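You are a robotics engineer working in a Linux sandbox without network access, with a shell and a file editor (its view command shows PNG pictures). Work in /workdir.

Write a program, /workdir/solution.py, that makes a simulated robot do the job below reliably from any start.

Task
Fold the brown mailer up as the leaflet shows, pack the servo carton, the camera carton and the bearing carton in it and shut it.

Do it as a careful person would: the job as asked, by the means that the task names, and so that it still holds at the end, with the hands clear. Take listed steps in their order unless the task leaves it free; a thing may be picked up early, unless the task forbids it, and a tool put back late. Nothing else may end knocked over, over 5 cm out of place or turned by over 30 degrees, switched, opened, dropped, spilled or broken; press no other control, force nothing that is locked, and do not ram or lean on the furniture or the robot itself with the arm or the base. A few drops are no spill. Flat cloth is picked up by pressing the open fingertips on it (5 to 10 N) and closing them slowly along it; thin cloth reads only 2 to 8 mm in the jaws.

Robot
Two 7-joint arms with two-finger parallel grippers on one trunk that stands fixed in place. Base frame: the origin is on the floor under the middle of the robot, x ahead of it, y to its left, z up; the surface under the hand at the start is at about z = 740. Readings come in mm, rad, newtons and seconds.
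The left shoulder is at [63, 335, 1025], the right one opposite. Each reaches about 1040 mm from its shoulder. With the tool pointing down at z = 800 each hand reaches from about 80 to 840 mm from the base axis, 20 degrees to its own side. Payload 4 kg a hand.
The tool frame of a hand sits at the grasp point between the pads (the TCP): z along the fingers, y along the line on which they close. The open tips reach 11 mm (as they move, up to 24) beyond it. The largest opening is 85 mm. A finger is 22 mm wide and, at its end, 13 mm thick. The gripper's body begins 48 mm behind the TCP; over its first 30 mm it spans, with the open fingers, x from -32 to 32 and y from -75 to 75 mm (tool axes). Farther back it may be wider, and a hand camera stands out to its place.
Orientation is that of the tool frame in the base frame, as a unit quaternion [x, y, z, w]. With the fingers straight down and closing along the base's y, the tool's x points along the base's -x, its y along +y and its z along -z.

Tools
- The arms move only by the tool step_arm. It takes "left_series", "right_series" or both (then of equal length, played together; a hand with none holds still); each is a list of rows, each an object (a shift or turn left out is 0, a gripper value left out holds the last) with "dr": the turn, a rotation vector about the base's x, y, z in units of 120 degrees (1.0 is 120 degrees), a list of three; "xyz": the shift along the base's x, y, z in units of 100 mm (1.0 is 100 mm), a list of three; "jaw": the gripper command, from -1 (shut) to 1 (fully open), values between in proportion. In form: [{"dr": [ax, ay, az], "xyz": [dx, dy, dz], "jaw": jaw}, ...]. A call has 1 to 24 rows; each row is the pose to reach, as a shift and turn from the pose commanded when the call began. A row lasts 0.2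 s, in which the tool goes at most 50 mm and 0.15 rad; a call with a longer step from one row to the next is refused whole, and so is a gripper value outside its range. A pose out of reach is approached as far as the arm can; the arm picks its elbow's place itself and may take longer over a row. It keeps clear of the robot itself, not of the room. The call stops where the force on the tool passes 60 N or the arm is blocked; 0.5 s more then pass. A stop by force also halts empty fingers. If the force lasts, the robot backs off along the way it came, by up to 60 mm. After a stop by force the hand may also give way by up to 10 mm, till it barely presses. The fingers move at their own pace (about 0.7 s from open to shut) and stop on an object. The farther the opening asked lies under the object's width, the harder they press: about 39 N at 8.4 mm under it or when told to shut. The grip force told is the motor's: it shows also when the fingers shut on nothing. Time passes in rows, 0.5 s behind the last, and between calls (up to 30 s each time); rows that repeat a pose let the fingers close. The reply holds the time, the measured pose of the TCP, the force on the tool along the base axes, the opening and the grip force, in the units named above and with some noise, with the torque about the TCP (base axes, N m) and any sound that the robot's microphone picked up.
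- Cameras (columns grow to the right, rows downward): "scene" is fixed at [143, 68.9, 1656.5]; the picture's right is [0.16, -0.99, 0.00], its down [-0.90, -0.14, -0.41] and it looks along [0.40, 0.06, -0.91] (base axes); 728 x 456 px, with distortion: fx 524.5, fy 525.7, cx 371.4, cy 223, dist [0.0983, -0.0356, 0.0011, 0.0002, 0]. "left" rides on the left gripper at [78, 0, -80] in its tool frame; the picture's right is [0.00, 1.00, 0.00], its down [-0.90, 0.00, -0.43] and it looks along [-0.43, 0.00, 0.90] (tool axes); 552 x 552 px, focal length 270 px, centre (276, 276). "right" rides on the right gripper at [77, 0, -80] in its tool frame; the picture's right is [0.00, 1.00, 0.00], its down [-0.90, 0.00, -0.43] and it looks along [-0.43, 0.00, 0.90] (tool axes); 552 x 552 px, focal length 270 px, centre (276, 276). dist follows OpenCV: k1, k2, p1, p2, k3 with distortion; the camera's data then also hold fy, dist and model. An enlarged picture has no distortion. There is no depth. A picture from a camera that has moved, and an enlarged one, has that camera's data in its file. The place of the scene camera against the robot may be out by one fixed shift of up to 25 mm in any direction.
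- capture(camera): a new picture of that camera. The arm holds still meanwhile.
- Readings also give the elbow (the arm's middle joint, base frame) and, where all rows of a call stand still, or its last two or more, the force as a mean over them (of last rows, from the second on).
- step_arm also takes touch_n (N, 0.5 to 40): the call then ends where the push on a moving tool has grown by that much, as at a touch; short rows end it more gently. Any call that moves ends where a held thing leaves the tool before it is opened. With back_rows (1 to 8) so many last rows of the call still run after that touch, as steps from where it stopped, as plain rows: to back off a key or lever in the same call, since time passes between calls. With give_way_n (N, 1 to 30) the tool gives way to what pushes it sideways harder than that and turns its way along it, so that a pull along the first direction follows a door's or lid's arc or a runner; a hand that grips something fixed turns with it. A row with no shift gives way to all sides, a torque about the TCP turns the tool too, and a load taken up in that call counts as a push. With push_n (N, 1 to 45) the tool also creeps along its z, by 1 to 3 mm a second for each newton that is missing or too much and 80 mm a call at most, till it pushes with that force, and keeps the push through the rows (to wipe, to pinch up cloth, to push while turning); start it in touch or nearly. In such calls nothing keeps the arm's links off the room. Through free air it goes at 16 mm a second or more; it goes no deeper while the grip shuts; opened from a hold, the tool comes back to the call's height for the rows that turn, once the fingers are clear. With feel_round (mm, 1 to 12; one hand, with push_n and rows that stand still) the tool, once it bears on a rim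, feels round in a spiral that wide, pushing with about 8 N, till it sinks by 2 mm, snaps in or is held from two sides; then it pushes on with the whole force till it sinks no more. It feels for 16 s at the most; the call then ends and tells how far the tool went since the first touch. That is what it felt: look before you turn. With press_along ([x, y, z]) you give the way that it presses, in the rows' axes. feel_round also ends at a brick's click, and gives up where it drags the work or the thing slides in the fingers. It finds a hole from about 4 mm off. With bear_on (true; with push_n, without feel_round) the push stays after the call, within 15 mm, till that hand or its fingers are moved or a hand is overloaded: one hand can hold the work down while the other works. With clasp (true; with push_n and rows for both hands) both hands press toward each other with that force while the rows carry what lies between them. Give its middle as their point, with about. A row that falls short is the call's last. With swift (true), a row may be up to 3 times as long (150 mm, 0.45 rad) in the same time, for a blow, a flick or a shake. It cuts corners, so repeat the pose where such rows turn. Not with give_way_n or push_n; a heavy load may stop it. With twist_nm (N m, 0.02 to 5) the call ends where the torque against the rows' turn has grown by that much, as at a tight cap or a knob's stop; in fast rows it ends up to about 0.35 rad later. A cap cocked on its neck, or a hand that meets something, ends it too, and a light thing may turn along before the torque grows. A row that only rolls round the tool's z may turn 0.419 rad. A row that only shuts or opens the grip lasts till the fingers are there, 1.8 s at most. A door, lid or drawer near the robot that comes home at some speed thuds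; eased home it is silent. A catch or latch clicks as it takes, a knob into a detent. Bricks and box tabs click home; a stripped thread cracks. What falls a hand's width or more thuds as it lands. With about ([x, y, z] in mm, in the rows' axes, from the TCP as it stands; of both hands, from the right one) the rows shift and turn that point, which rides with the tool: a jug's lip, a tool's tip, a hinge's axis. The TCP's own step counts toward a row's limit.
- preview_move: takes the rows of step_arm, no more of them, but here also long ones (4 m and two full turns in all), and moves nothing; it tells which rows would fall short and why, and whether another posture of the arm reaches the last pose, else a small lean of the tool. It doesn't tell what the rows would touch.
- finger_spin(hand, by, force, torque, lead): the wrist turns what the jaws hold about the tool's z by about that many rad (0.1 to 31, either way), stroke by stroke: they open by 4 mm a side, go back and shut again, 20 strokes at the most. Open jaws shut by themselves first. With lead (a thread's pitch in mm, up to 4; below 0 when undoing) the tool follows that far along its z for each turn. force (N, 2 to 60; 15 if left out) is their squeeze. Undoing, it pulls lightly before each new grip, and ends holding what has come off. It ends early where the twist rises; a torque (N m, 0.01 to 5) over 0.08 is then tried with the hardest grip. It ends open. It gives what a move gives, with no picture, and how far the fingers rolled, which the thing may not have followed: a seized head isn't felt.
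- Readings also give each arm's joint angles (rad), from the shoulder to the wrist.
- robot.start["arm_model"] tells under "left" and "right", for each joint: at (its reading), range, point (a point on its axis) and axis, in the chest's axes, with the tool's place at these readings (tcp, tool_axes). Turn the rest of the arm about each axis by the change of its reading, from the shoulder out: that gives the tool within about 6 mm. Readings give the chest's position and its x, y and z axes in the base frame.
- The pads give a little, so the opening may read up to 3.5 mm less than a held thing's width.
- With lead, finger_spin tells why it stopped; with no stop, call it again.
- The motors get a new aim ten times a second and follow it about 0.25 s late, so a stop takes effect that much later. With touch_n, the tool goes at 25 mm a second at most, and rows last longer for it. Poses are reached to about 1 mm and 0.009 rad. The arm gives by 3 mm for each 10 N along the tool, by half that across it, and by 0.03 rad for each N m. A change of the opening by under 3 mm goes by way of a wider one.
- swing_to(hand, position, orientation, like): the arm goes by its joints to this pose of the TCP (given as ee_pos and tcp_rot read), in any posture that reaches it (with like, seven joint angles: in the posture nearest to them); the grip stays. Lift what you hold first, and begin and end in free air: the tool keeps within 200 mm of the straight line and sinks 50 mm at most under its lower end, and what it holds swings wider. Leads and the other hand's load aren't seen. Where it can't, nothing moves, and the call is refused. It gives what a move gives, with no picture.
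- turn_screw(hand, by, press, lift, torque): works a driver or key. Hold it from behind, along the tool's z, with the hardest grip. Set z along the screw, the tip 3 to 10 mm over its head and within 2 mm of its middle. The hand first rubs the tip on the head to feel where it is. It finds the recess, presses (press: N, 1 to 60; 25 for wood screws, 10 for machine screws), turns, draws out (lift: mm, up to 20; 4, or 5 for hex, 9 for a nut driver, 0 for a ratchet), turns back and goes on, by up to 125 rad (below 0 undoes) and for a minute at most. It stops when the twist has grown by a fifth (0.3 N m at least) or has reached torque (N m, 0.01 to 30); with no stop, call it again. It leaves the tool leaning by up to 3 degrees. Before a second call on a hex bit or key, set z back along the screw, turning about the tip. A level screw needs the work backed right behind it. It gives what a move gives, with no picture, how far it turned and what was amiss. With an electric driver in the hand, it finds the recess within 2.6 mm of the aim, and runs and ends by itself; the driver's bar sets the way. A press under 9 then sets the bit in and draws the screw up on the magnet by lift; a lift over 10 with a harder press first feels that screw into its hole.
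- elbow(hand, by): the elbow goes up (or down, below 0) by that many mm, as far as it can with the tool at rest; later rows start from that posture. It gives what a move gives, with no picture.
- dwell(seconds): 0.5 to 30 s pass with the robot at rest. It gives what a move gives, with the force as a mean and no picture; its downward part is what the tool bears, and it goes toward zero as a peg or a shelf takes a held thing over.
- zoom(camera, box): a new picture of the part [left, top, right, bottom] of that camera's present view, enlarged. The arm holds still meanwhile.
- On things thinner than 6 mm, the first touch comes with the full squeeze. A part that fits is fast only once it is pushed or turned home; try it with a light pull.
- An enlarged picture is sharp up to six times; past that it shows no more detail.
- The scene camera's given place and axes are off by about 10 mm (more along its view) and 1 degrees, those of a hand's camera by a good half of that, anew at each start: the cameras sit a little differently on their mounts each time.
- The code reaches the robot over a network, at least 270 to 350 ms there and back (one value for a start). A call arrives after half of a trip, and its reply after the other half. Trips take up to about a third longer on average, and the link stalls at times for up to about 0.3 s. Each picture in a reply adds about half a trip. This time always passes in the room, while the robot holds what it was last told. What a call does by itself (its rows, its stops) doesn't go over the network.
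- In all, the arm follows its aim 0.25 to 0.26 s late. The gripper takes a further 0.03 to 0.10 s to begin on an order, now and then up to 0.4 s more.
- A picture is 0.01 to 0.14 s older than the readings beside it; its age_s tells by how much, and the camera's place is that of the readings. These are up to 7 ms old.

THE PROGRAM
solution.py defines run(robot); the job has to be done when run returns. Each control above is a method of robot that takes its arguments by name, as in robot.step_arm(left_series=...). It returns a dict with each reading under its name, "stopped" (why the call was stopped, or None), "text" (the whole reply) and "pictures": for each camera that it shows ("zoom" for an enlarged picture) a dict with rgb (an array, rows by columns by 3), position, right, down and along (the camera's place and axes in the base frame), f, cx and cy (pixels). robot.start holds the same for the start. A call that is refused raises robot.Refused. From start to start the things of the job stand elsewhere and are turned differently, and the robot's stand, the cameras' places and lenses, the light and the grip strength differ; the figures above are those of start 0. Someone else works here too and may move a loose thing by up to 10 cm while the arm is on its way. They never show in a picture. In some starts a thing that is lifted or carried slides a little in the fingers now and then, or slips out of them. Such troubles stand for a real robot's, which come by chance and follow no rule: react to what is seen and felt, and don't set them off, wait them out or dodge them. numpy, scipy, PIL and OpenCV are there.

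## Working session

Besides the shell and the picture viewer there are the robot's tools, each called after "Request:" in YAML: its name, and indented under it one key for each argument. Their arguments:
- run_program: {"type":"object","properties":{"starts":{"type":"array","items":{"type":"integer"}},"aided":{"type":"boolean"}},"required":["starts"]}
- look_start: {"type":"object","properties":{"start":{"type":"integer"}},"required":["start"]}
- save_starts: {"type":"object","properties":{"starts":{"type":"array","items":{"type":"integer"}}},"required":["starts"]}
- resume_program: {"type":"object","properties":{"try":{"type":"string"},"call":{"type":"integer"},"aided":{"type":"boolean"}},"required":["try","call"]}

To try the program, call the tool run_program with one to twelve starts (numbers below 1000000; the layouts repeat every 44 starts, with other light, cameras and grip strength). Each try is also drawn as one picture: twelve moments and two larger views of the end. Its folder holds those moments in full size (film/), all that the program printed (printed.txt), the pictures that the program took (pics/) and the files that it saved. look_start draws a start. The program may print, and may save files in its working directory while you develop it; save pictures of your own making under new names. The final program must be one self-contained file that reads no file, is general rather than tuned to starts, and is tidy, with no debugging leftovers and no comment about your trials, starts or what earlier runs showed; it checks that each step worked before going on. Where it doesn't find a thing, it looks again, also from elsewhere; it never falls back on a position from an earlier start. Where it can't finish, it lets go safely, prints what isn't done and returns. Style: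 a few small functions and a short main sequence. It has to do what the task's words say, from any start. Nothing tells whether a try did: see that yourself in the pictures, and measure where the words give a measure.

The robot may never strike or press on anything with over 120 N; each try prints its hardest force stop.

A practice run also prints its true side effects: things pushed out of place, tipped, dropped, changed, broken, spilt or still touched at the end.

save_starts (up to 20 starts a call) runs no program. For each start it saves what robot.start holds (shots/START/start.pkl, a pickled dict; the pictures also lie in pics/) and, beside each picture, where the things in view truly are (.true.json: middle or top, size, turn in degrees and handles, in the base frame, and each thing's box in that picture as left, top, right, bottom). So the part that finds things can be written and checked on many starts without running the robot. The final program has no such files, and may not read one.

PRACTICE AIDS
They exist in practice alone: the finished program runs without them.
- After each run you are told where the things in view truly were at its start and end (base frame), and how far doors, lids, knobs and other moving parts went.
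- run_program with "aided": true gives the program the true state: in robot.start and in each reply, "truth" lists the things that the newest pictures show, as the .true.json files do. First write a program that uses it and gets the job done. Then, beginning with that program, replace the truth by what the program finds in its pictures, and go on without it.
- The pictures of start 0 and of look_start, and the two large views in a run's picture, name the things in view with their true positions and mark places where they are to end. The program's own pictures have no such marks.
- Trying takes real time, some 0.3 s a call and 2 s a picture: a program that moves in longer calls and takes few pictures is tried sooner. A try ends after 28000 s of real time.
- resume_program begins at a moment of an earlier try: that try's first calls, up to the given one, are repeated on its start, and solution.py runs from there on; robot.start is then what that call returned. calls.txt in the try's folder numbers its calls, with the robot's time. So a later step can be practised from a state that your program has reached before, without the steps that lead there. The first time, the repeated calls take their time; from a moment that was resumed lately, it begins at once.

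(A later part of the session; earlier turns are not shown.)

```bash
cd /workdir; cat dev/src/d_plan.py dev/src/e_look.py dev/src/f_cartons.py
```

```text
# ---------------------------------------------------------------- choosing where to work

def strain(side, poses, spots):
    """By how many mm these poses in the mailer's frame lie beyond an arm's easy reach."""
    wrists = place([wrist(pose(*q)) for q in poses], spots)
    reach = np.linalg.norm(wrists - shoulder(side), axis=-1)
    return np.max([265 - reach, reach - 700, 175 - wrists[..., 0], 0 * reach], 0).max(-1)


class Table:
    """Where things can stand on the mat, and where the blank has room, which is also off its front edge."""

    def __init__(self, mat, front):
        self.mat = filled(mat, 21)
        self.support = depth_in(self.mat)
        self.room = depth_in(self.mat | (abs(MAP[..., 0] - (front + 180) / 2) < (front - 140) / 2))
        self.sides_place = place_for_sides(self)
        self.back_place = place_for_back(self, self.sides_place)

    @staticmethod
    def lack(depth, points, spots):
        """By how many mm these points in the mailer's frame lack 8 mm of this support or room."""
        found = read(depth, cells(place([(x, y, 0) for x, y in points], np.reshape(spots, (-1, 3)))), True)
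        return np.maximum(8 - found, 0).max(1)


BLANK_CORNERS = [(x, s * y) for s in (1, -1) for x, y in (
    (-112, 100), (-94, 132), (-46, 213), (0, 214), (46, 213), (120, 130), (187, 129), (260, 66), (266, 0))]


def place_for_sides(table):
    """Where the sides are folded and the mailer is packed and shut."""
    spots = grid(range(430, 530, 5), range(60, 280, 5), (8, 12, 16))
    cost = (table.lack(table.support, [(-52, 87), (-52, -87), (-24, 238), (-24, -238)], spots)
            + table.lack(table.room, [(50, 214), (50, -214), (150, 130), (150, -130), (130, 0)], spots)
            + strain(1, [(33, 82, 15, -37)], spots)
            + strain(-1, [(19, -10, 80, -8), (-9, 16, 80, -8), (94, -15, 150, 0, -22), (-22, -15, 124, 0, -8)], spots)
            + table.lack(table.support, [(-60, -345), (60, -345)], spots) * .15
            + abs(spots - (465, 145, 12)) @ (.08, .03, .3))
    return spots[cost.argmin()]


def place_for_back(table, near):
    """Where the back wall is raised, which needs room beyond the tuck."""
    spots = grid(range(320, 480, 5), range(40, 290, 10), range(0, 50, 5))
    cost = (table.lack(table.support, [(-45, 87), (-45, -87), (-30, -190), (300, -30), (300, 50)], spots)
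            + table.lack(table.room, BLANK_CORNERS, spots)
            + strain(1, [(284, 10, 0), (-98, 15, 108, -26)], spots)
            + strain(-1, [(5, -10, 0), (0, -190, 0, 0, -25)], spots)
            + abs(spots - (430, near[1], 5)) @ (.03, .05, .1))
    return spots[cost.argmin()]


def way_between(table, start, end):
    """Places through which the blank gets from one place to another, brushing against the least."""
    def way(bow, turning):
        share = np.linspace(0, 1, 13)[:, None]
        middles = np.array([place([(60, 0, 0)], spot)[0, :2] for spot in (start, end)])
        middle = middles[0] + share * (middles[1] - middles[0]) + sin(180 * share) * bow
        yaw = start[2] + share * turning
        return np.hstack([middle - 60 * np.hstack([cos(yaw), sin(yaw)]), yaw])

    def cost(option):
        spots = way(*option)
        return (table.lack(table.room, BLANK_CORNERS, spots).sum() + table.lack(table.support, [(30, 0)], spots).sum()
                + strain(-1, [(-53, 0, 50)], spots).max() + .05 * np.hypot(*option[0]) + .2 * abs(option[1]))

    short = wrap(end[2] - start[2])
    bows = grid(range(-100, 61, 20), range(-100, 101, 20))
    return way(*min(itertools.product(bows, (short, short - 360 * np.sign(short))), key=cost))


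def crowding(hand, work, hold):
    """By how many mm the arms come too near each other at these poses in the mailer's frame."""
    lines = [arm_line(side, hand.rig.mailer.at(*q)) for side, q in ((hand.side, work), (-hand.side, hold))]
    ones, others = (np.linspace(line[:-1], line[1:], 12).reshape(-1, 3) for line in lines)
    return max(140 - np.linalg.norm(ones[:, None] - others, axis=2).min(), 0)


def roles_for_front(rig):
    """The hand that folds the front wall, and the pose in which the other holds the blank meanwhile."""
    def post(y, lean):
        return pose(0, y, 2 + 11 * sin(lean), 0, lean * np.sign(y), 90 * np.sign(y), 65)

    def cost(option):
        hand, y, lean = option
        s, spot = np.sign(y), rig.mailer.spot
        lifting = [(pose(x, -30 * s, z), pose(30, 20 * s, 0)) for x, z in ((-130, 0), (-130, 90), (-70, 50))]
        sweeping = [(pose(x, -45 * s, z), post(y, lean)) for x, z in ((-120, 20), (-50, 50), (-20, 25))]
        return (sum(strain(hand.side, [work], spot) + strain(-hand.side, [hold], spot) + crowding(hand, work, hold)
                    for work, hold in lifting + sweeping)
                + 3 * rig.table.lack(rig.table.support, [(-40, y * 1.05), (40, y * 1.05)], spot)[0]
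                - .1 * abs(y) + .1 * lean)

    hand, y, lean = min(itertools.product(rig.hands, (180, -180, 150, -150), (0, 20)), key=cost)
    return hand, post(-hand.side * y, lean)


def parking(table, cartons, spots):
    """New places for the cartons that lie where the blank goes on these spots or the hands work."""
    blank = np.array([(x, y, 0) for x, y in BLANK_CORNERS[:9] + BLANK_CORNERS[:8:-1]])
    hands = (place(grid((-170, -110), (-50, 50), [0])[[0, 1, 3, 2]], spots[0]),
             place(grid((-100, 100), (-245, 245), [0])[[0, 1, 3, 2]], spots[-1]))
    clear = -depth_in(patches([*place(blank, spots), *hands]))
    reach = np.linalg.norm(MAP + (0, 0, 345) - shoulder(-1), axis=2)
    ease = np.min([clear - 40, table.support - 28, 700 - reach, reach - 280, MAP[..., 0] - 230], 0)
    places, moves = {name: carton.spot for name, carton in cartons.items()}, {}
    for name in sorted(places, key=lambda name: ease.flat[distance_to(places[name]).argmin()]):
        here = distance_to(places[name])
        apart = np.min([distance_to(spot) for other, spot in places.items() if other != name], 0) - 80
        if min(apart.flat[here.argmin()], clear.flat[here.argmin()] - 40, 700 - reach.flat[here.argmin()]) < 0:
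            best = (np.minimum(np.minimum(ease, apart), 12) - .02 * here).argmax()
            places[name] = moves[name] = MAP.reshape(-1, 3)[best]
    return moves


# ---------------------------------------------------------------- finding things

def home(hand):
    return pose(370, 185 + 285 * hand.side, 280, gap=85)


def views_around(hand):
    """Pictures of the table from three sides."""
    s, views = hand.side, []
    for q in (pose(420, 130 + 110 * s, 150, 0, 25 * s, 180, 85), pose(430, 130 - 20 * s, 230, 0, 0, -90 * s, 85),
              pose(520, 130 + 150 * s, 260, -15, 0, 0, 85)):
        hand.travel(q)
        views.append(hand.view())
    hand.travel(home(hand))
    return views


def survey(rig):
    """Finds the blank, calibrates the cameras on it, and maps the mat."""
    rig.cameras = {name: Camera() for name in rig.cameras}
    for hand in rig.hands:
        hand.swing(home(hand))
    views = [rig.view('scene'), *views_around(rig.left), *views_around(rig.right)]
    mailer = rig.mailer = Mailer(0, 0, 0)
    mailer.spot = search(views[0:1] + views[2::3], mailer,
                         grid(range(220, 660, 12), range(-100, 420, 12), range(-180, 180, 6)))
    if fit(views, mailer, list(rig.cameras.values()), (24, 20, 14, 14, 8, 8, 4, 3, 3))[0] < .7:
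        raise Failed('the blank is not found')
    learn_casts(views, mailer)
    rig.table = Table(*mat_seen(views, mailer))


def locate(rig, views, spot):
    """Takes the mailer's place from these views if they show it well near this spot."""
    trial = Mailer(*spot, rig.mailer.angles)
    trial.doubt = rig.mailer.doubt
    matched, doubt = fit(views, trial)
    if matched < .5 or doubt > 2.5:
        return False
    rig.mailer.spot, rig.mailer.angles = trial.spot, trial.angles
    return True


def look(rig, views):
    """Updates the mailer's place: from the first view if that will do, else by a search in all cameras."""
    if not locate(rig, views[:1], rig.mailer.spot):
        views = views + [rig.view(name) for name, camera in rig.cameras.items()
                         if camera not in [view.camera for view in views]]
        spots = rig.mailer.spot + grid(range(-120, 121, 8), range(-120, 121, 8), range(-32, 33, 4))
        if not locate(rig, views, search(views, rig.mailer, spots)):
            raise Failed('the mailer is not seen')


def approach(hand, q, height=0):
    """Brings the hand over a pose in the mailer's frame, and looks where the mailer is now."""
    rig, q = hand.rig, q + shift(z=max(height - q[2], 0))
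    before = rig.mailer.spot
    hand.travel(hand.placed(q))
    look(rig, [hand.view()])
    if not rig.mailer.near(before, 20, 6):
        raise Failed('the mailer has been moved')
    if not rig.mailer.near(before, 3, 1):
        hand.work(q)


def confirm(hand, crease, usual, least):
    """Looks at a crease that has been folded; fails if it stands at less than the least angle."""
    rig = hand.rig
    views = [hand.view(), hand.other.view(), rig.view('scene')]
    rig.mailer.expect({crease: likeliest_angle(views, rig.mailer, crease, usual)}, 5)
    look(rig, views)
    if rig.mailer.angles[crease] < least:
        raise Failed(f'the {crease} crease stands at {rig.mailer.angles[crease]:.0f} degrees')


def seek_carton(hand, name, views):
    """Updates a carton's place from these views, or else from further ones."""
    rig = hand.rig
    carton = find_carton(views, rig.mailer, name, rig.table.support > -30)
    for x, y in ((360, -100), (480, -200), (480, 100), (330, 200)):
        if carton is None:
            hand.travel(pose(x, y, 280, gap=85))
            carton = find_carton([hand.view()], rig.mailer, name, rig.table.support > -30)
    if carton is None:
        raise Failed(f'the {name} carton is not found')
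    rig.cartons[name] = carton


# ---------------------------------------------------------------- handling the cartons

def direction_to(hand, spot):
    x, y = spot[:2] - shoulder(hand.side)[:2]
    return np.degrees(np.arctan2(y, x))


def grip_on(hand, name, any_side):
    """The easiest pose in which to grip a carton; its gap is the carton's width there."""
    def cost(option):
        quarter, lean = option
        off = wrap(yaw + 90 * quarter - direction_to(hand, vec(x, y)))
        return abs(off + 20) + lean + 4 * strain(hand.side, [grip(*option)], (0, 0, 0))

    def grip(quarter, lean):
        return Frame(x, y, yaw + 90 * quarter).at(0, 0, height - 10.5, -lean, gap=(width, length)[quarter % 2])

    length, width, height = CARTONS[name]
    x, y, yaw = hand.rig.cartons[name].spot
    quarters = range(0, 4, 1 if any_side or length == width else 2)
    return grip(*min(itertools.product(quarters, (8, 16, 24, 32) if any_side else [8]), key=cost))


def check_grip(hand, name):
    if abs(hand.reading('opening') - hand.taken_at[6]) > 4:
        raise Failed(f'the {name} carton is not in the fingers')


def pick(hand, name, any_side=False):
    """Takes a carton up, once it is seen to lie still from high up and from close above."""
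    cartons, still = hand.rig.cartons, 0
    for _ in range(8):
        before = cartons[name].spot
        hand.travel(with_gap(grip_on(hand, name, any_side), 85) + shift(z=30 if still else 85))
        seek_carton(hand, name, [hand.view()])
        still = still + 1 if cartons[name].near(before, 12, 360) else 0
        if still == 2:
            break
    else:
        raise Failed(f'the {name} carton does not stay in its place')
    grip = grip_on(hand, name, any_side)
    hand.travel(with_gap(grip, grip[6] + 18) + shift(z=25))
    hand.move(with_gap(grip, grip[6] + 18), mm=10)
    hand.taken_at = grip
    hand.move(with_gap(grip, grip[6] - 10), rest=3)
    hand.rise(grip[2] + 75)
    check_grip(hand, name)


def set_down(hand, q):
    """Lowers the held carton to this pose and lets go of it."""
    width = hand.reading('opening')
    hand.move(with_gap(q, width - 10) + shift(z=10), mm=20)
    hand.move(with_gap(q, width - 10), mm=4)
    hand.taken_at = None
    hand.move(with_gap(q, width + 5), rest=2, sync=False)
    hand.rise(36)


def park(hand, name, spot):
    pick(hand, name, any_side=True)
    z, lean = hand.taken_at[2] + .5, np.hypot(*hand.taken_at[3:5])
    q = Frame(*spot[:2], direction_to(hand, spot) - 15).at(0, 0, z, -lean, gap=hand.aim[6])
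    hand.travel(q + shift(z=35), 60)
    check_grip(hand, name)
    set_down(hand, q)
    hand.rise(90)
    hand.rig.cartons[name] = Frame(*spot)


def make_room(rig):
    """Moves the cartons that lie where the mailer is to go."""
    hand, table = rig.right, rig.table
    for _ in range(5):
        go_home(hand)
        views = [hand.view()]
        for name in CARTONS:
            seek_carton(hand, name, views)
        ways = [way_between(table, *ends) for ends in ((rig.mailer.spot, table.back_place),
                                                       (table.back_place, table.sides_place))]
        moves = parking(table, rig.cartons, np.vstack(ways))
        if not moves:
            return
        for name, spot in moves.items():
            park(hand, name, spot)
    raise Failed('the cartons stay in the way')


PACKING = {'camera': ((18, -10, 2.5), (18, 32, -9)),
           'bearing': ((-9, 16, 2.5), (-19, -18, 19)),
           'servo': ((4, 5, 9.5), None)}


def pack(hand, name):
    """Sets a carton down in the mailer's middle, where the fingers have room, and slides it aside."""
    rig, mailer = hand.rig, hand.rig.mailer
    (x, y, lift), slide = PACKING[name]
    gate = pose(-20, 220, 85, -8)
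    retire(hand.other)
    pick(hand, name)
    held = hand.aim[6]
    hand.travel(hand.placed(with_gap(gate, held)))
    approach(hand, pose(-20, -y, 85, -8, gap=held))
    check_grip(hand, name)
    hand.move(mailer.at(min(x, 0), y, 72, -8, gap=held), mailer.at(x, y, 45, -8, gap=held), mm=20)
    set_down(hand, mailer.at(x, y, hand.taken_at[2] + lift, -8))
    if slide:
        x, start, end = slide
        back = end + 3 * np.sign(start - end)
        hand.move(mailer.at(x, start, 30, -4), rest=1)
        hand.move(mailer.at(x, start, 9, -4), mailer.at(x, end, 9, -4), mm=8, rest=1)
        hand.move(mailer.at(x, back, 9, -4), mailer.at(x, back, 30, -4))
    hand.move(mailer.at(-15, 0, 100, -8))
    hand.move(mailer.at(-15, 0, 100, -8, gap=60), rest=1)
    view = hand.view()
    hand.work(gate)
    carton = find_carton([view], mailer, name, patches([place(grid((-40, 40), (-70, 70), [0])[[0, 1, 3, 2]], mailer.spot)]))
    if carton is None:
        raise Failed(f'the {name} carton is not in the mailer')
    rig.cartons[name] = carton
```

```bash
cd /workdir; cat dev/src/g_fold.py dev/src/h_main.py
```

```text
# ---------------------------------------------------------------- folding

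def retire(hand):
    """Takes a hand out of the other's way, to the side of the mailer."""
    hand.let_go()
    q = hand.placed(pose(-20, 220, 140, 0, 10))
    if abs(wrap(hand.aim - q))[:6].max() > 15:
        hand.travel(q)


def hold(hand, post, height, force=24):
    """Holds the mailer down with the fingertips at this pose."""
    if not np.array_equal(hand.post, post):
        hand.let_go()
        approach(hand, post, height)
        hand.work(post + shift(z=8), mm=25, sync=True)
        hand.work(post, mm=4)
        hand.bear(force)
        hand.post = post
    hand.keep_bearing()


def hold_floor(hand):
    if not hand.bearing:
        retire(hand.other)
    hold(hand, pose(-3, 15, 5, 0, 15), 130)


def hold_ridge(hand, x):
    if not hand.bearing:
        retire(hand.other)
        retire(hand)
        hand.travel(hand.placed(pose(-25, 220, 140, 0, 18, 90, 30)))
        approach(hand, pose(-25, 105, 100, 0, 18, 90, 30))
        hand.work(pose(-25, 93, 69, 0, 18, 90, 30), mm=25)
    hold(hand, pose(x, 93, 61, 0, 18, 90, 30), 69, 20)


def lift_edge(hand, edge, out, length, azimuth):
    """Bends a flat panel up by pushing its free edge toward its crease and raising it along an arc."""
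    def arc(angle, push):
        inward = length * (1 - cos(angle)) + push * cos(angle) - 11
        height = (length - .3 * push) * sin(angle) - sink * max(cos(2 * angle), 0)
        return pose(*(edge - vec(*out) * inward), height, azimuth=azimuth)

    push, sink = 5, 1.5
    approach(hand, arc(0, -7), 90)
    hand.work(arc(0, -7) + shift(z=7), mm=25, sync=True)
    hand.work(arc(0, -7), mm=2, rest=2)
    for _ in range(5):
        hand.work(arc(0, push), mm=4, rest=3)
        against, bearing = hand.force()[:2] @ hand.rig.mailer.along(out[0], out[1] * hand.side), hand.force()[2]
        if against > 12 and bearing > 1.5:
            break
        push += np.clip(14 - against, 0, 7) / 1.2
        sink += np.clip(4 - bearing, 0, 3) / 2
    hand.work(*[arc(angle, push) for angle in range(3, 61, 3)])
    hand.work(arc(60, -5), arc(30, -25))


def raise_front(rig):
    """Lifts the front wall's edge, then sweeps the wall well past upright so that it stays up."""
    def sweep(angle):
        x = 62 + 46 * cos(angle) + sin(angle) + 15 * max(cos(angle), 0)
        return pose(-x, 45 * s, 1 + 46 * sin(angle) - cos(angle))

    hand, post = roles_for_front(rig)
    s = np.sign(post[1])
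    if rig.mailer.angles['front'] < 20:
        hold(hand.other, pose(30, 20 * s, 2, azimuth=0, gap=70), 90)
        lift_edge(hand, (-112, 30 * s), (-1, 0), 61, 180)
        confirm(hand, 'front', 25, 20)
    hold(hand.other, post, 45)
    approach(hand, sweep(22) + shift(x=-8), 60)
    hand.work(sweep(22) + shift(x=-8), mm=25, sync=True)
    hand.work(*map(sweep, range(24, 143, 6)), rest=2)
    hand.work(sweep(144), sweep(152))
    rig.wait(15)
    hand.work(*map(sweep, (140, 125, 110, 95, 80, 70)))
    hand.rise(105)
    confirm(hand, 'front', 85, 74)
    for hand in rig.hands:
        go_home(hand)


def go_home(hand):
    hand.let_go()
    hand.travel(home(hand), max(hand.rig.mailer.rim()[:, 2].max() + 30, 110))


def carry(hand, spot):
    """Drags the mailer by its front wall to this place, a quarter turn at a time."""
    rig = hand.rig
    for _ in range(5):
        if rig.mailer.near(spot, 20, 5):
            return
        go_home(hand.other)
        way = way_between(rig.table, rig.mailer.spot, spot)
        way = [Frame(*step) for step in way if abs(step[2] - way[0, 2]) < 100]
        s = min((1, -1), key=lambda s: abs(posture(hand.side, way[len(way) // 2].at(-53, 0, 42, azimuth=90 * s))[6]))
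        pinch = pose(-53, -35 * s, 42, azimuth=90 * s)
        mirrored = pinch * (1, hand.side, 1, 1, 1, hand.side, 1)
        approach(hand, with_gap(mirrored, 45), 100)
        hand.work(with_gap(mirrored, 45), mm=25, sync=True)
        hand.work(mirrored, rest=3)
        hand.work(mirrored + shift(z=8))
        hand.move(*[step.at(*pinch + shift(z=8)) for step in way[1:]], way[-1].at(*pinch), mm=20, sync=False)
        hand.move(way[-1].at(*with_gap(pinch, 30)), rest=2)
        hand.rise(110)
        rig.mailer.spot = way[-1].spot
        look(rig, [hand.view()])
    raise Failed('the mailer does not stay where it is put')


def raise_back(hand):
    """Lifts the tuck, pinches it and swings the lid with the back wall well past upright."""
    def arc(angle, gap=0):
        lean = -np.clip((angle - 85) / 2.2, 0, 26)
        radius = 160.2 + np.interp(angle, [0, 10, 45], [0, 2, 0])
        return pose(51 + radius * cos(angle) + 27 * sin(lean), 15, 1 + radius * sin(angle) + 27 * cos(lean),
                    lean, 0, -90, gap)

    rig, angles = hand.rig, hand.rig.mailer.angles
    first = np.clip(angles['back'] + .6 * angles['lid'], 0, 85)
    straddle = arc(first, 60) + shift(x=27 * cos(first), z=-17 * cos(first))
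    if first + angles['tuck'] < 18:
        hold(hand.other, pose(5, 10, 2, gap=70), 90)
        lift_edge(hand, (266, 10), (1, 0), 54.6, 180)
        confirm(hand, 'tuck', 28, 18)
    hold(hand.other, pose(0, 190, 6.6, 0, 25, -90, 65), 90)
    approach(hand, straddle, straddle[2] + 90)
    hand.work(straddle, mm=25, sync=True)
    hand.work(arc(first, 60), mm=5)
    hand.work(arc(first), rest=3)
    hand.work(*[arc(angle) for angle in (3, 6, 9, 12, 16, *range(20, 143, 7), 144, 149) if angle > first])
    rig.wait(20)
    hand.work(*map(arc, range(132, 84, -7)))
    hand.work(arc(86, 60), rest=2, sync=True)
    hand.rise(245)
    rig.mailer.expect({'lid': 7, 'tuck': 0, 'left wing': 0, 'right wing': 0}, 4)
    confirm(hand, 'back', 82, 72)
    for hand in rig.hands:
        go_home(hand)


def fold_ear(hand, wall):
    """Sweeps the ear of the front or back wall in over the floor with a leaning finger."""
    def sweep(angle, off=1):
        out, inward = vec(0, 1), vec(-s * sin(82), 0)
        x, y = ((s * 54, 92.6) + (30 * cos(angle) + off * sin(angle)) * out
                + (30 * sin(angle) - off * cos(angle)) * inward)
        return pose(x + s * 11 * np.clip(3 * cos(angle), -1, 1), y, 17, 0, 45)

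    s, crease = 1 if wall == 'back' else -1, f'{hand.name} {wall} ear'
    hold_floor(hand.other)
    approach(hand, sweep(0, 19) + shift(y=50), 110)
    hand.work(sweep(0, 19) + shift(y=50, z=30), sweep(0, 19), sync=True)
    hand.lower_elbow()
    hand.work(*map(sweep, np.linspace(0, 155, 20)))
    hand.rig.wait(8)
    hand.work(*map(sweep, np.linspace(155, 90, 5)), sweep(90, 36))
    hand.work(sweep(90, 36) + shift(y=40, z=50), sync=True)
    hand.rig.mailer.expect({wall: 76}, 5)
    confirm(hand, crease, 88, 55)


def square_walls(hand):
    """Pushes the front and back walls upright again, as folding the ears leans them out."""
    def tip(x, y, z):
        return pose(x, y, z, 0, 45)

    hold_floor(hand.other)
    approach(hand, tip(-88, 72, 90))
    hand.work(tip(-88, 72, 40), sync=True)
    hand.work(tip(-61, 72, 40), mm=6, rest=1)
    hand.work(tip(-88, 72, 40), tip(-88, 170, 70), tip(125, 190, 110), tip(125, 112, 110), sync=True)
    hand.work(tip(54, 112, 110), mm=10, rest=1, sync=True)
    hand.work(tip(100, 112, 110), tip(100, 190, 110), mm=15, sync=True)
    hand.rig.mailer.expect({'front': 86}, 3)
    retire(hand)
    confirm(hand, 'back', 82, 72)


def raise_side(hand):
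    """Lifts the side's inner wall, pinches it and pulls the outer wall up by it."""
    def arc(angle, gap=0):
        ridge = (angle + 90) / 2
        return pose(-10, 87.2 + 60.6 * cos(angle) + 5.4 * cos(ridge), 29 + 58.6 * sin(angle) + 5.4 * sin(ridge),
                    gap=gap)

    hold_floor(hand.other)
    if hand.rig.mailer.angles[f'{hand.name} inner'] < 18:
        lift_edge(hand, (-24, 212), (0, 1), 61.5, -90)
        confirm(hand, f'{hand.name} inner', 25, 18)
    approach(hand, pose(-10, 181, 11, gap=70), 70)
    hand.work(pose(-10, 181, 11, gap=70), mm=25, sync=True)
    hand.work(arc(0, 70), mm=5)
    hand.work(arc(0), rest=3)
    hand.work(*map(arc, range(5, 91, 5)), rest=2)
    hand.work(arc(75), arc(60), arc(60, 50), rest=2)
    hand.rise(140)
    retire(hand)
    confirm(hand, f'{hand.name} outer', 42, 30)


def roll_side(hand):
    """Pushes the side upright, and rolls the inner wall over the ears with one finger while
    the other backs the outer wall."""
    def fork(out, z, lean, gap=0):
        return pose(-8, 87.2 + out + gap / 2 * cos(lean), z - gap / 2 * sin(lean), 0, lean, gap=gap)

    def rolled(angle):
        lean, behind = np.interp(angle, [60, 90, 135, 170], [40, 30, 15, 0]), np.interp(angle, [40, 60], [11.3, 0])
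        out = -5.4 * sin(angle / 2) - 35 * sin(angle) + cos(angle) + behind * cos(lean)
        z = 61.6 + 5.4 * cos(angle / 2) + 35 * cos(angle) + sin(angle) - behind * sin(lean)
        room = np.interp(angle, [90, 135], [9, 1.5])
        return fork(out, z, lean, np.interp(angle, [15, 55], [0, 1]) * (room - out) / cos(lean))

    approach(hand, fork(135, 50, 40), 150)
    hand.work(fork(135, 50, 40), sync=True)
    hand.work(*[fork(10 + 101 * cos(angle), 101 * sin(angle) - 7, 40) for angle in range(35, 91, 5)], rest=1)
    hand.lower_elbow()
    hand.work(*map(rolled, np.linspace(4, 180, 48)), rest=1)
    hand.work(with_gap(rolled(180), 0), rest=3)
    hand.lower_elbow()


def lock_side(hand):
    """Rolls the side in, then presses its ridge down and squeezes it till the tab clicks into the floor."""
    def astride(x, z, lean, gap):
        return pose(x, 88.2 - gap / 2, z, lean, gap=gap)

    rig, clicks = hand.rig, hand.rig.clicks
    hold_floor(hand.other)
    roll_side(hand)
    hand.work(astride(-8, 28, 0, 16), astride(33, 32, -37, 16), astride(33, 22, -37, 12), rest=2)
    z = 14
    for force in (16, 22, 28):
        hand.work(astride(33, z, -37, 12), mm=2, rest=2)
        while hand.force()[2] < force and z > -2:
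            z -= 3
            hand.work(astride(33, z, -37, 12), mm=2, rest=2)
        hand.work(astride(33, z, -37, 0) + shift(y=-3.7), rest=3)
        hand.work(astride(33, z, -37, 14), rest=3)
        rig.wait(1)
        if rig.clicks > clicks:
            break
    hand.work(astride(33, 30, -37, 20), astride(-8, 90, 0, 30))
    retire(hand)
    rig.mailer.expect({f'{hand.name} ridge': 86, f'{hand.name} inner': 94}, 1)
    confirm(hand, f'{hand.name} outer', 90, 82)


# ---------------------------------------------------------------- shutting

def bend_flap(hand, tip, creases, last, seconds=0):
    """Bends a flap of the upright lid forward with one finger while the other backs the lid.
    tip gives the pose from the rear pad's x, its distance beyond the crease and the gap;
    creases are the x to which the lid gives way as the flap goes over."""
    def push(angle):
        pad = (np.interp(angle, [20, 45, 100, 130], creases) - 38 * sin(angle)
               + np.interp(angle, [75, 100, 130], [11.3, 0, -3]))
        gap = np.interp(angle, [20, 60], [0, 1]) * (creases[-1] + np.interp(angle, [100, 140], [12, 1]) - pad)
        return tip(pad + gap, 38 * cos(angle) + sin(angle), gap)

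    hand.travel(hand.placed(tip(creases[-1] + 48, 85, 0)))
    hand.work(tip(creases[-1] + 48, 38, 0))
    hand.work(*map(push, np.linspace(0, last, last // 4)), rest=1)
    if seconds:
        hand.rig.wait(seconds)
    hand.work(*map(push, np.linspace(last - 8, last * .45, 10)), tip(creases[-1] + 20, 80, 50))


def fold_tuck(hand):
    hold_ridge(hand.other, 4)
    approach(hand, pose(20, 120, 246, azimuth=-90))
    bend_flap(hand, lambda x, beyond, gap: pose(x - gap / 2, 10, 161 + beyond, 0, 0, -90, gap), (50, 42, 47, 60), 112)
    hand.travel(hand.placed(pose(20, 200, 240, 0, 40, -90)))
    confirm(hand, 'tuck', 52, 25)


def fold_wing(hand):
    hold_ridge(hand.other, 4 if hand.side > 0 else -15)
    approach(hand, pose(20, 200, 140, 0, 60, -90))
    bend_flap(hand, lambda x, beyond, gap: pose(x - gap / 2, 83.2 + beyond, 105, 0, 60, -90, gap),
              (48, 45, 53, 57), 174, .5)
    retire(hand)
    confirm(hand, f'{hand.name} wing', 92, 50)


def shut(hand):
    """Tips the lid forward, guides the tuck in behind the front wall and presses the lid down."""
    def on_lid(slope, along, lean, gap, off=1, tilt=8):
        x = 55 - along * cos(slope) + off * sin(slope) - gap / 2 * cos(lean)
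        z = 61.6 + along * sin(slope) + off * cos(slope) + gap / 2 * sin(lean) + 11 * sin(tilt)
        return pose(x, 15, z, lean, tilt, -90, gap)

    def behind(slope, off=1):
        return on_lid(slope, 88, 0, 0, off + 11.3 * sin(slope), np.interp(slope, [45, 80], [8, 22]))

    rig = hand.rig
    hold_ridge(hand.other, -15)
    approach(hand, pose(20, 160, 230, 0, 22, -90))
    hand.travel(hand.placed(behind(96, 17)), 230)
    hand.work(*map(behind, np.linspace(96, 43, 14)), on_lid(37, 99, 0, 0), rest=1)
    hand.work(on_lid(43, 89, 0, 46), rest=3)
    hand.work(on_lid(43, 70, -12, 36), mm=3, rest=1)
    hand.work(*[on_lid(slope, 70, slope - 55, 36) for slope in range(41, 22, -2)], rest=1)
    hand.work(on_lid(22, 70, -10, 50), on_lid(20, 70, 0, 60), mm=4, rest=1)
    hand.work(*[on_lid(slope, 70, 0, 60) for slope in np.linspace(20, -3, 9)], rest=2)
    rig.wait(5)
    hand.rise(110)
    hand.travel(hand.placed(pose(-82, 30, 50, azimuth=-90)), 110)
    hand.work(pose(-61, 30, 50, azimuth=-90), mm=4, rest=2)
    hand.work(pose(-82, 30, 50, azimuth=-90), pose(-82, 30, 110, azimuth=-90))
    retire(hand.other)
    retire(hand)
    rig.mailer.expect({'front': 90, 'back': 88, 'tuck': 88}, 2)
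    confirm(hand, 'lid', 92, 83)


# ---------------------------------------------------------------- the job

def draw_back(hand):
    """Puts a held carton back, opens the fingers, draws them off the work and takes them home."""
    hand.let_go()
    taken_at, hand.taken_at = hand.taken_at, None
    if taken_at is not None and hand.reading('opening') > hand.aim[6] + 4:
        hand.travel(with_gap(taken_at, hand.aim[6]) + shift(z=35), 100)
        set_down(hand, taken_at + shift(z=1))
    hand.sync()
    q = with_gap(hand.aim, min(hand.reading('opening') + 12, 85))
    hand.move(q, rest=2)
    hand.move(q - shift(*tool_axes(q)[:, 2] * np.clip(200 - q[2], 0, 50)), mm=20)
    go_home(hand)


def back_off(rig):
    """Clears both hands of the work, the one that holds it down last."""
    for hand in sorted(rig.hands, key=lambda hand: hand.bearing):
        for clear in (draw_back, draw_back, lambda hand: hand.swing(home(hand))):
            try:
                clear(hand)
                break
            except Failed as why:
                print(f'backing off: {why}')


def attempt(rig, step, arguments):
    """Does a step with the mailer in its place; where that fails, backs off and tries again."""
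    for tries_left in (3, 2, 1, 0):
        try:
            if rig.station is not None:
                carry(rig.right, rig.station)
            return step(*arguments)
        except Failed as why:
            print(f'{step.__name__}: {why}')
            back_off(rig)
            if not tries_left:
                raise


def move_on(rig):
    """Takes the mailer to the place for the next folds."""
    rig.station = rig.table.sides_place if rig.mailer.angles['back'] > 60 else rig.table.back_place
    carry(rig.right, rig.station)


def list_steps(rig):
    left, right = rig.hands
    return [
        (survey, rig), (make_room, rig), (raise_front, rig),
        (make_room, rig), (move_on, rig), (raise_back, left), (move_on, rig),
        (fold_ear, left, 'back'), (fold_ear, left, 'front'), (fold_ear, right, 'back'), (fold_ear, right, 'front'),
        (square_walls, right), (raise_side, right), (raise_side, left), (lock_side, left), (lock_side, right),
        *[(pack, right, name) for name in PACKING],
        (fold_tuck, left), (fold_wing, left), (fold_wing, right), (shut, right),
        (go_home, left), (go_home, right)]


def run(robot):
    rig = Rig(robot)
    steps = list_steps(rig)
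    for number, (step, *arguments) in enumerate(steps):
        try:
            attempt(rig, step, arguments)
        except Failed:
            print('Not done:', ', '.join(step.__name__ for step, *_ in steps[number:]))
            return
    print('The mailer is folded, packed and shut.')
```

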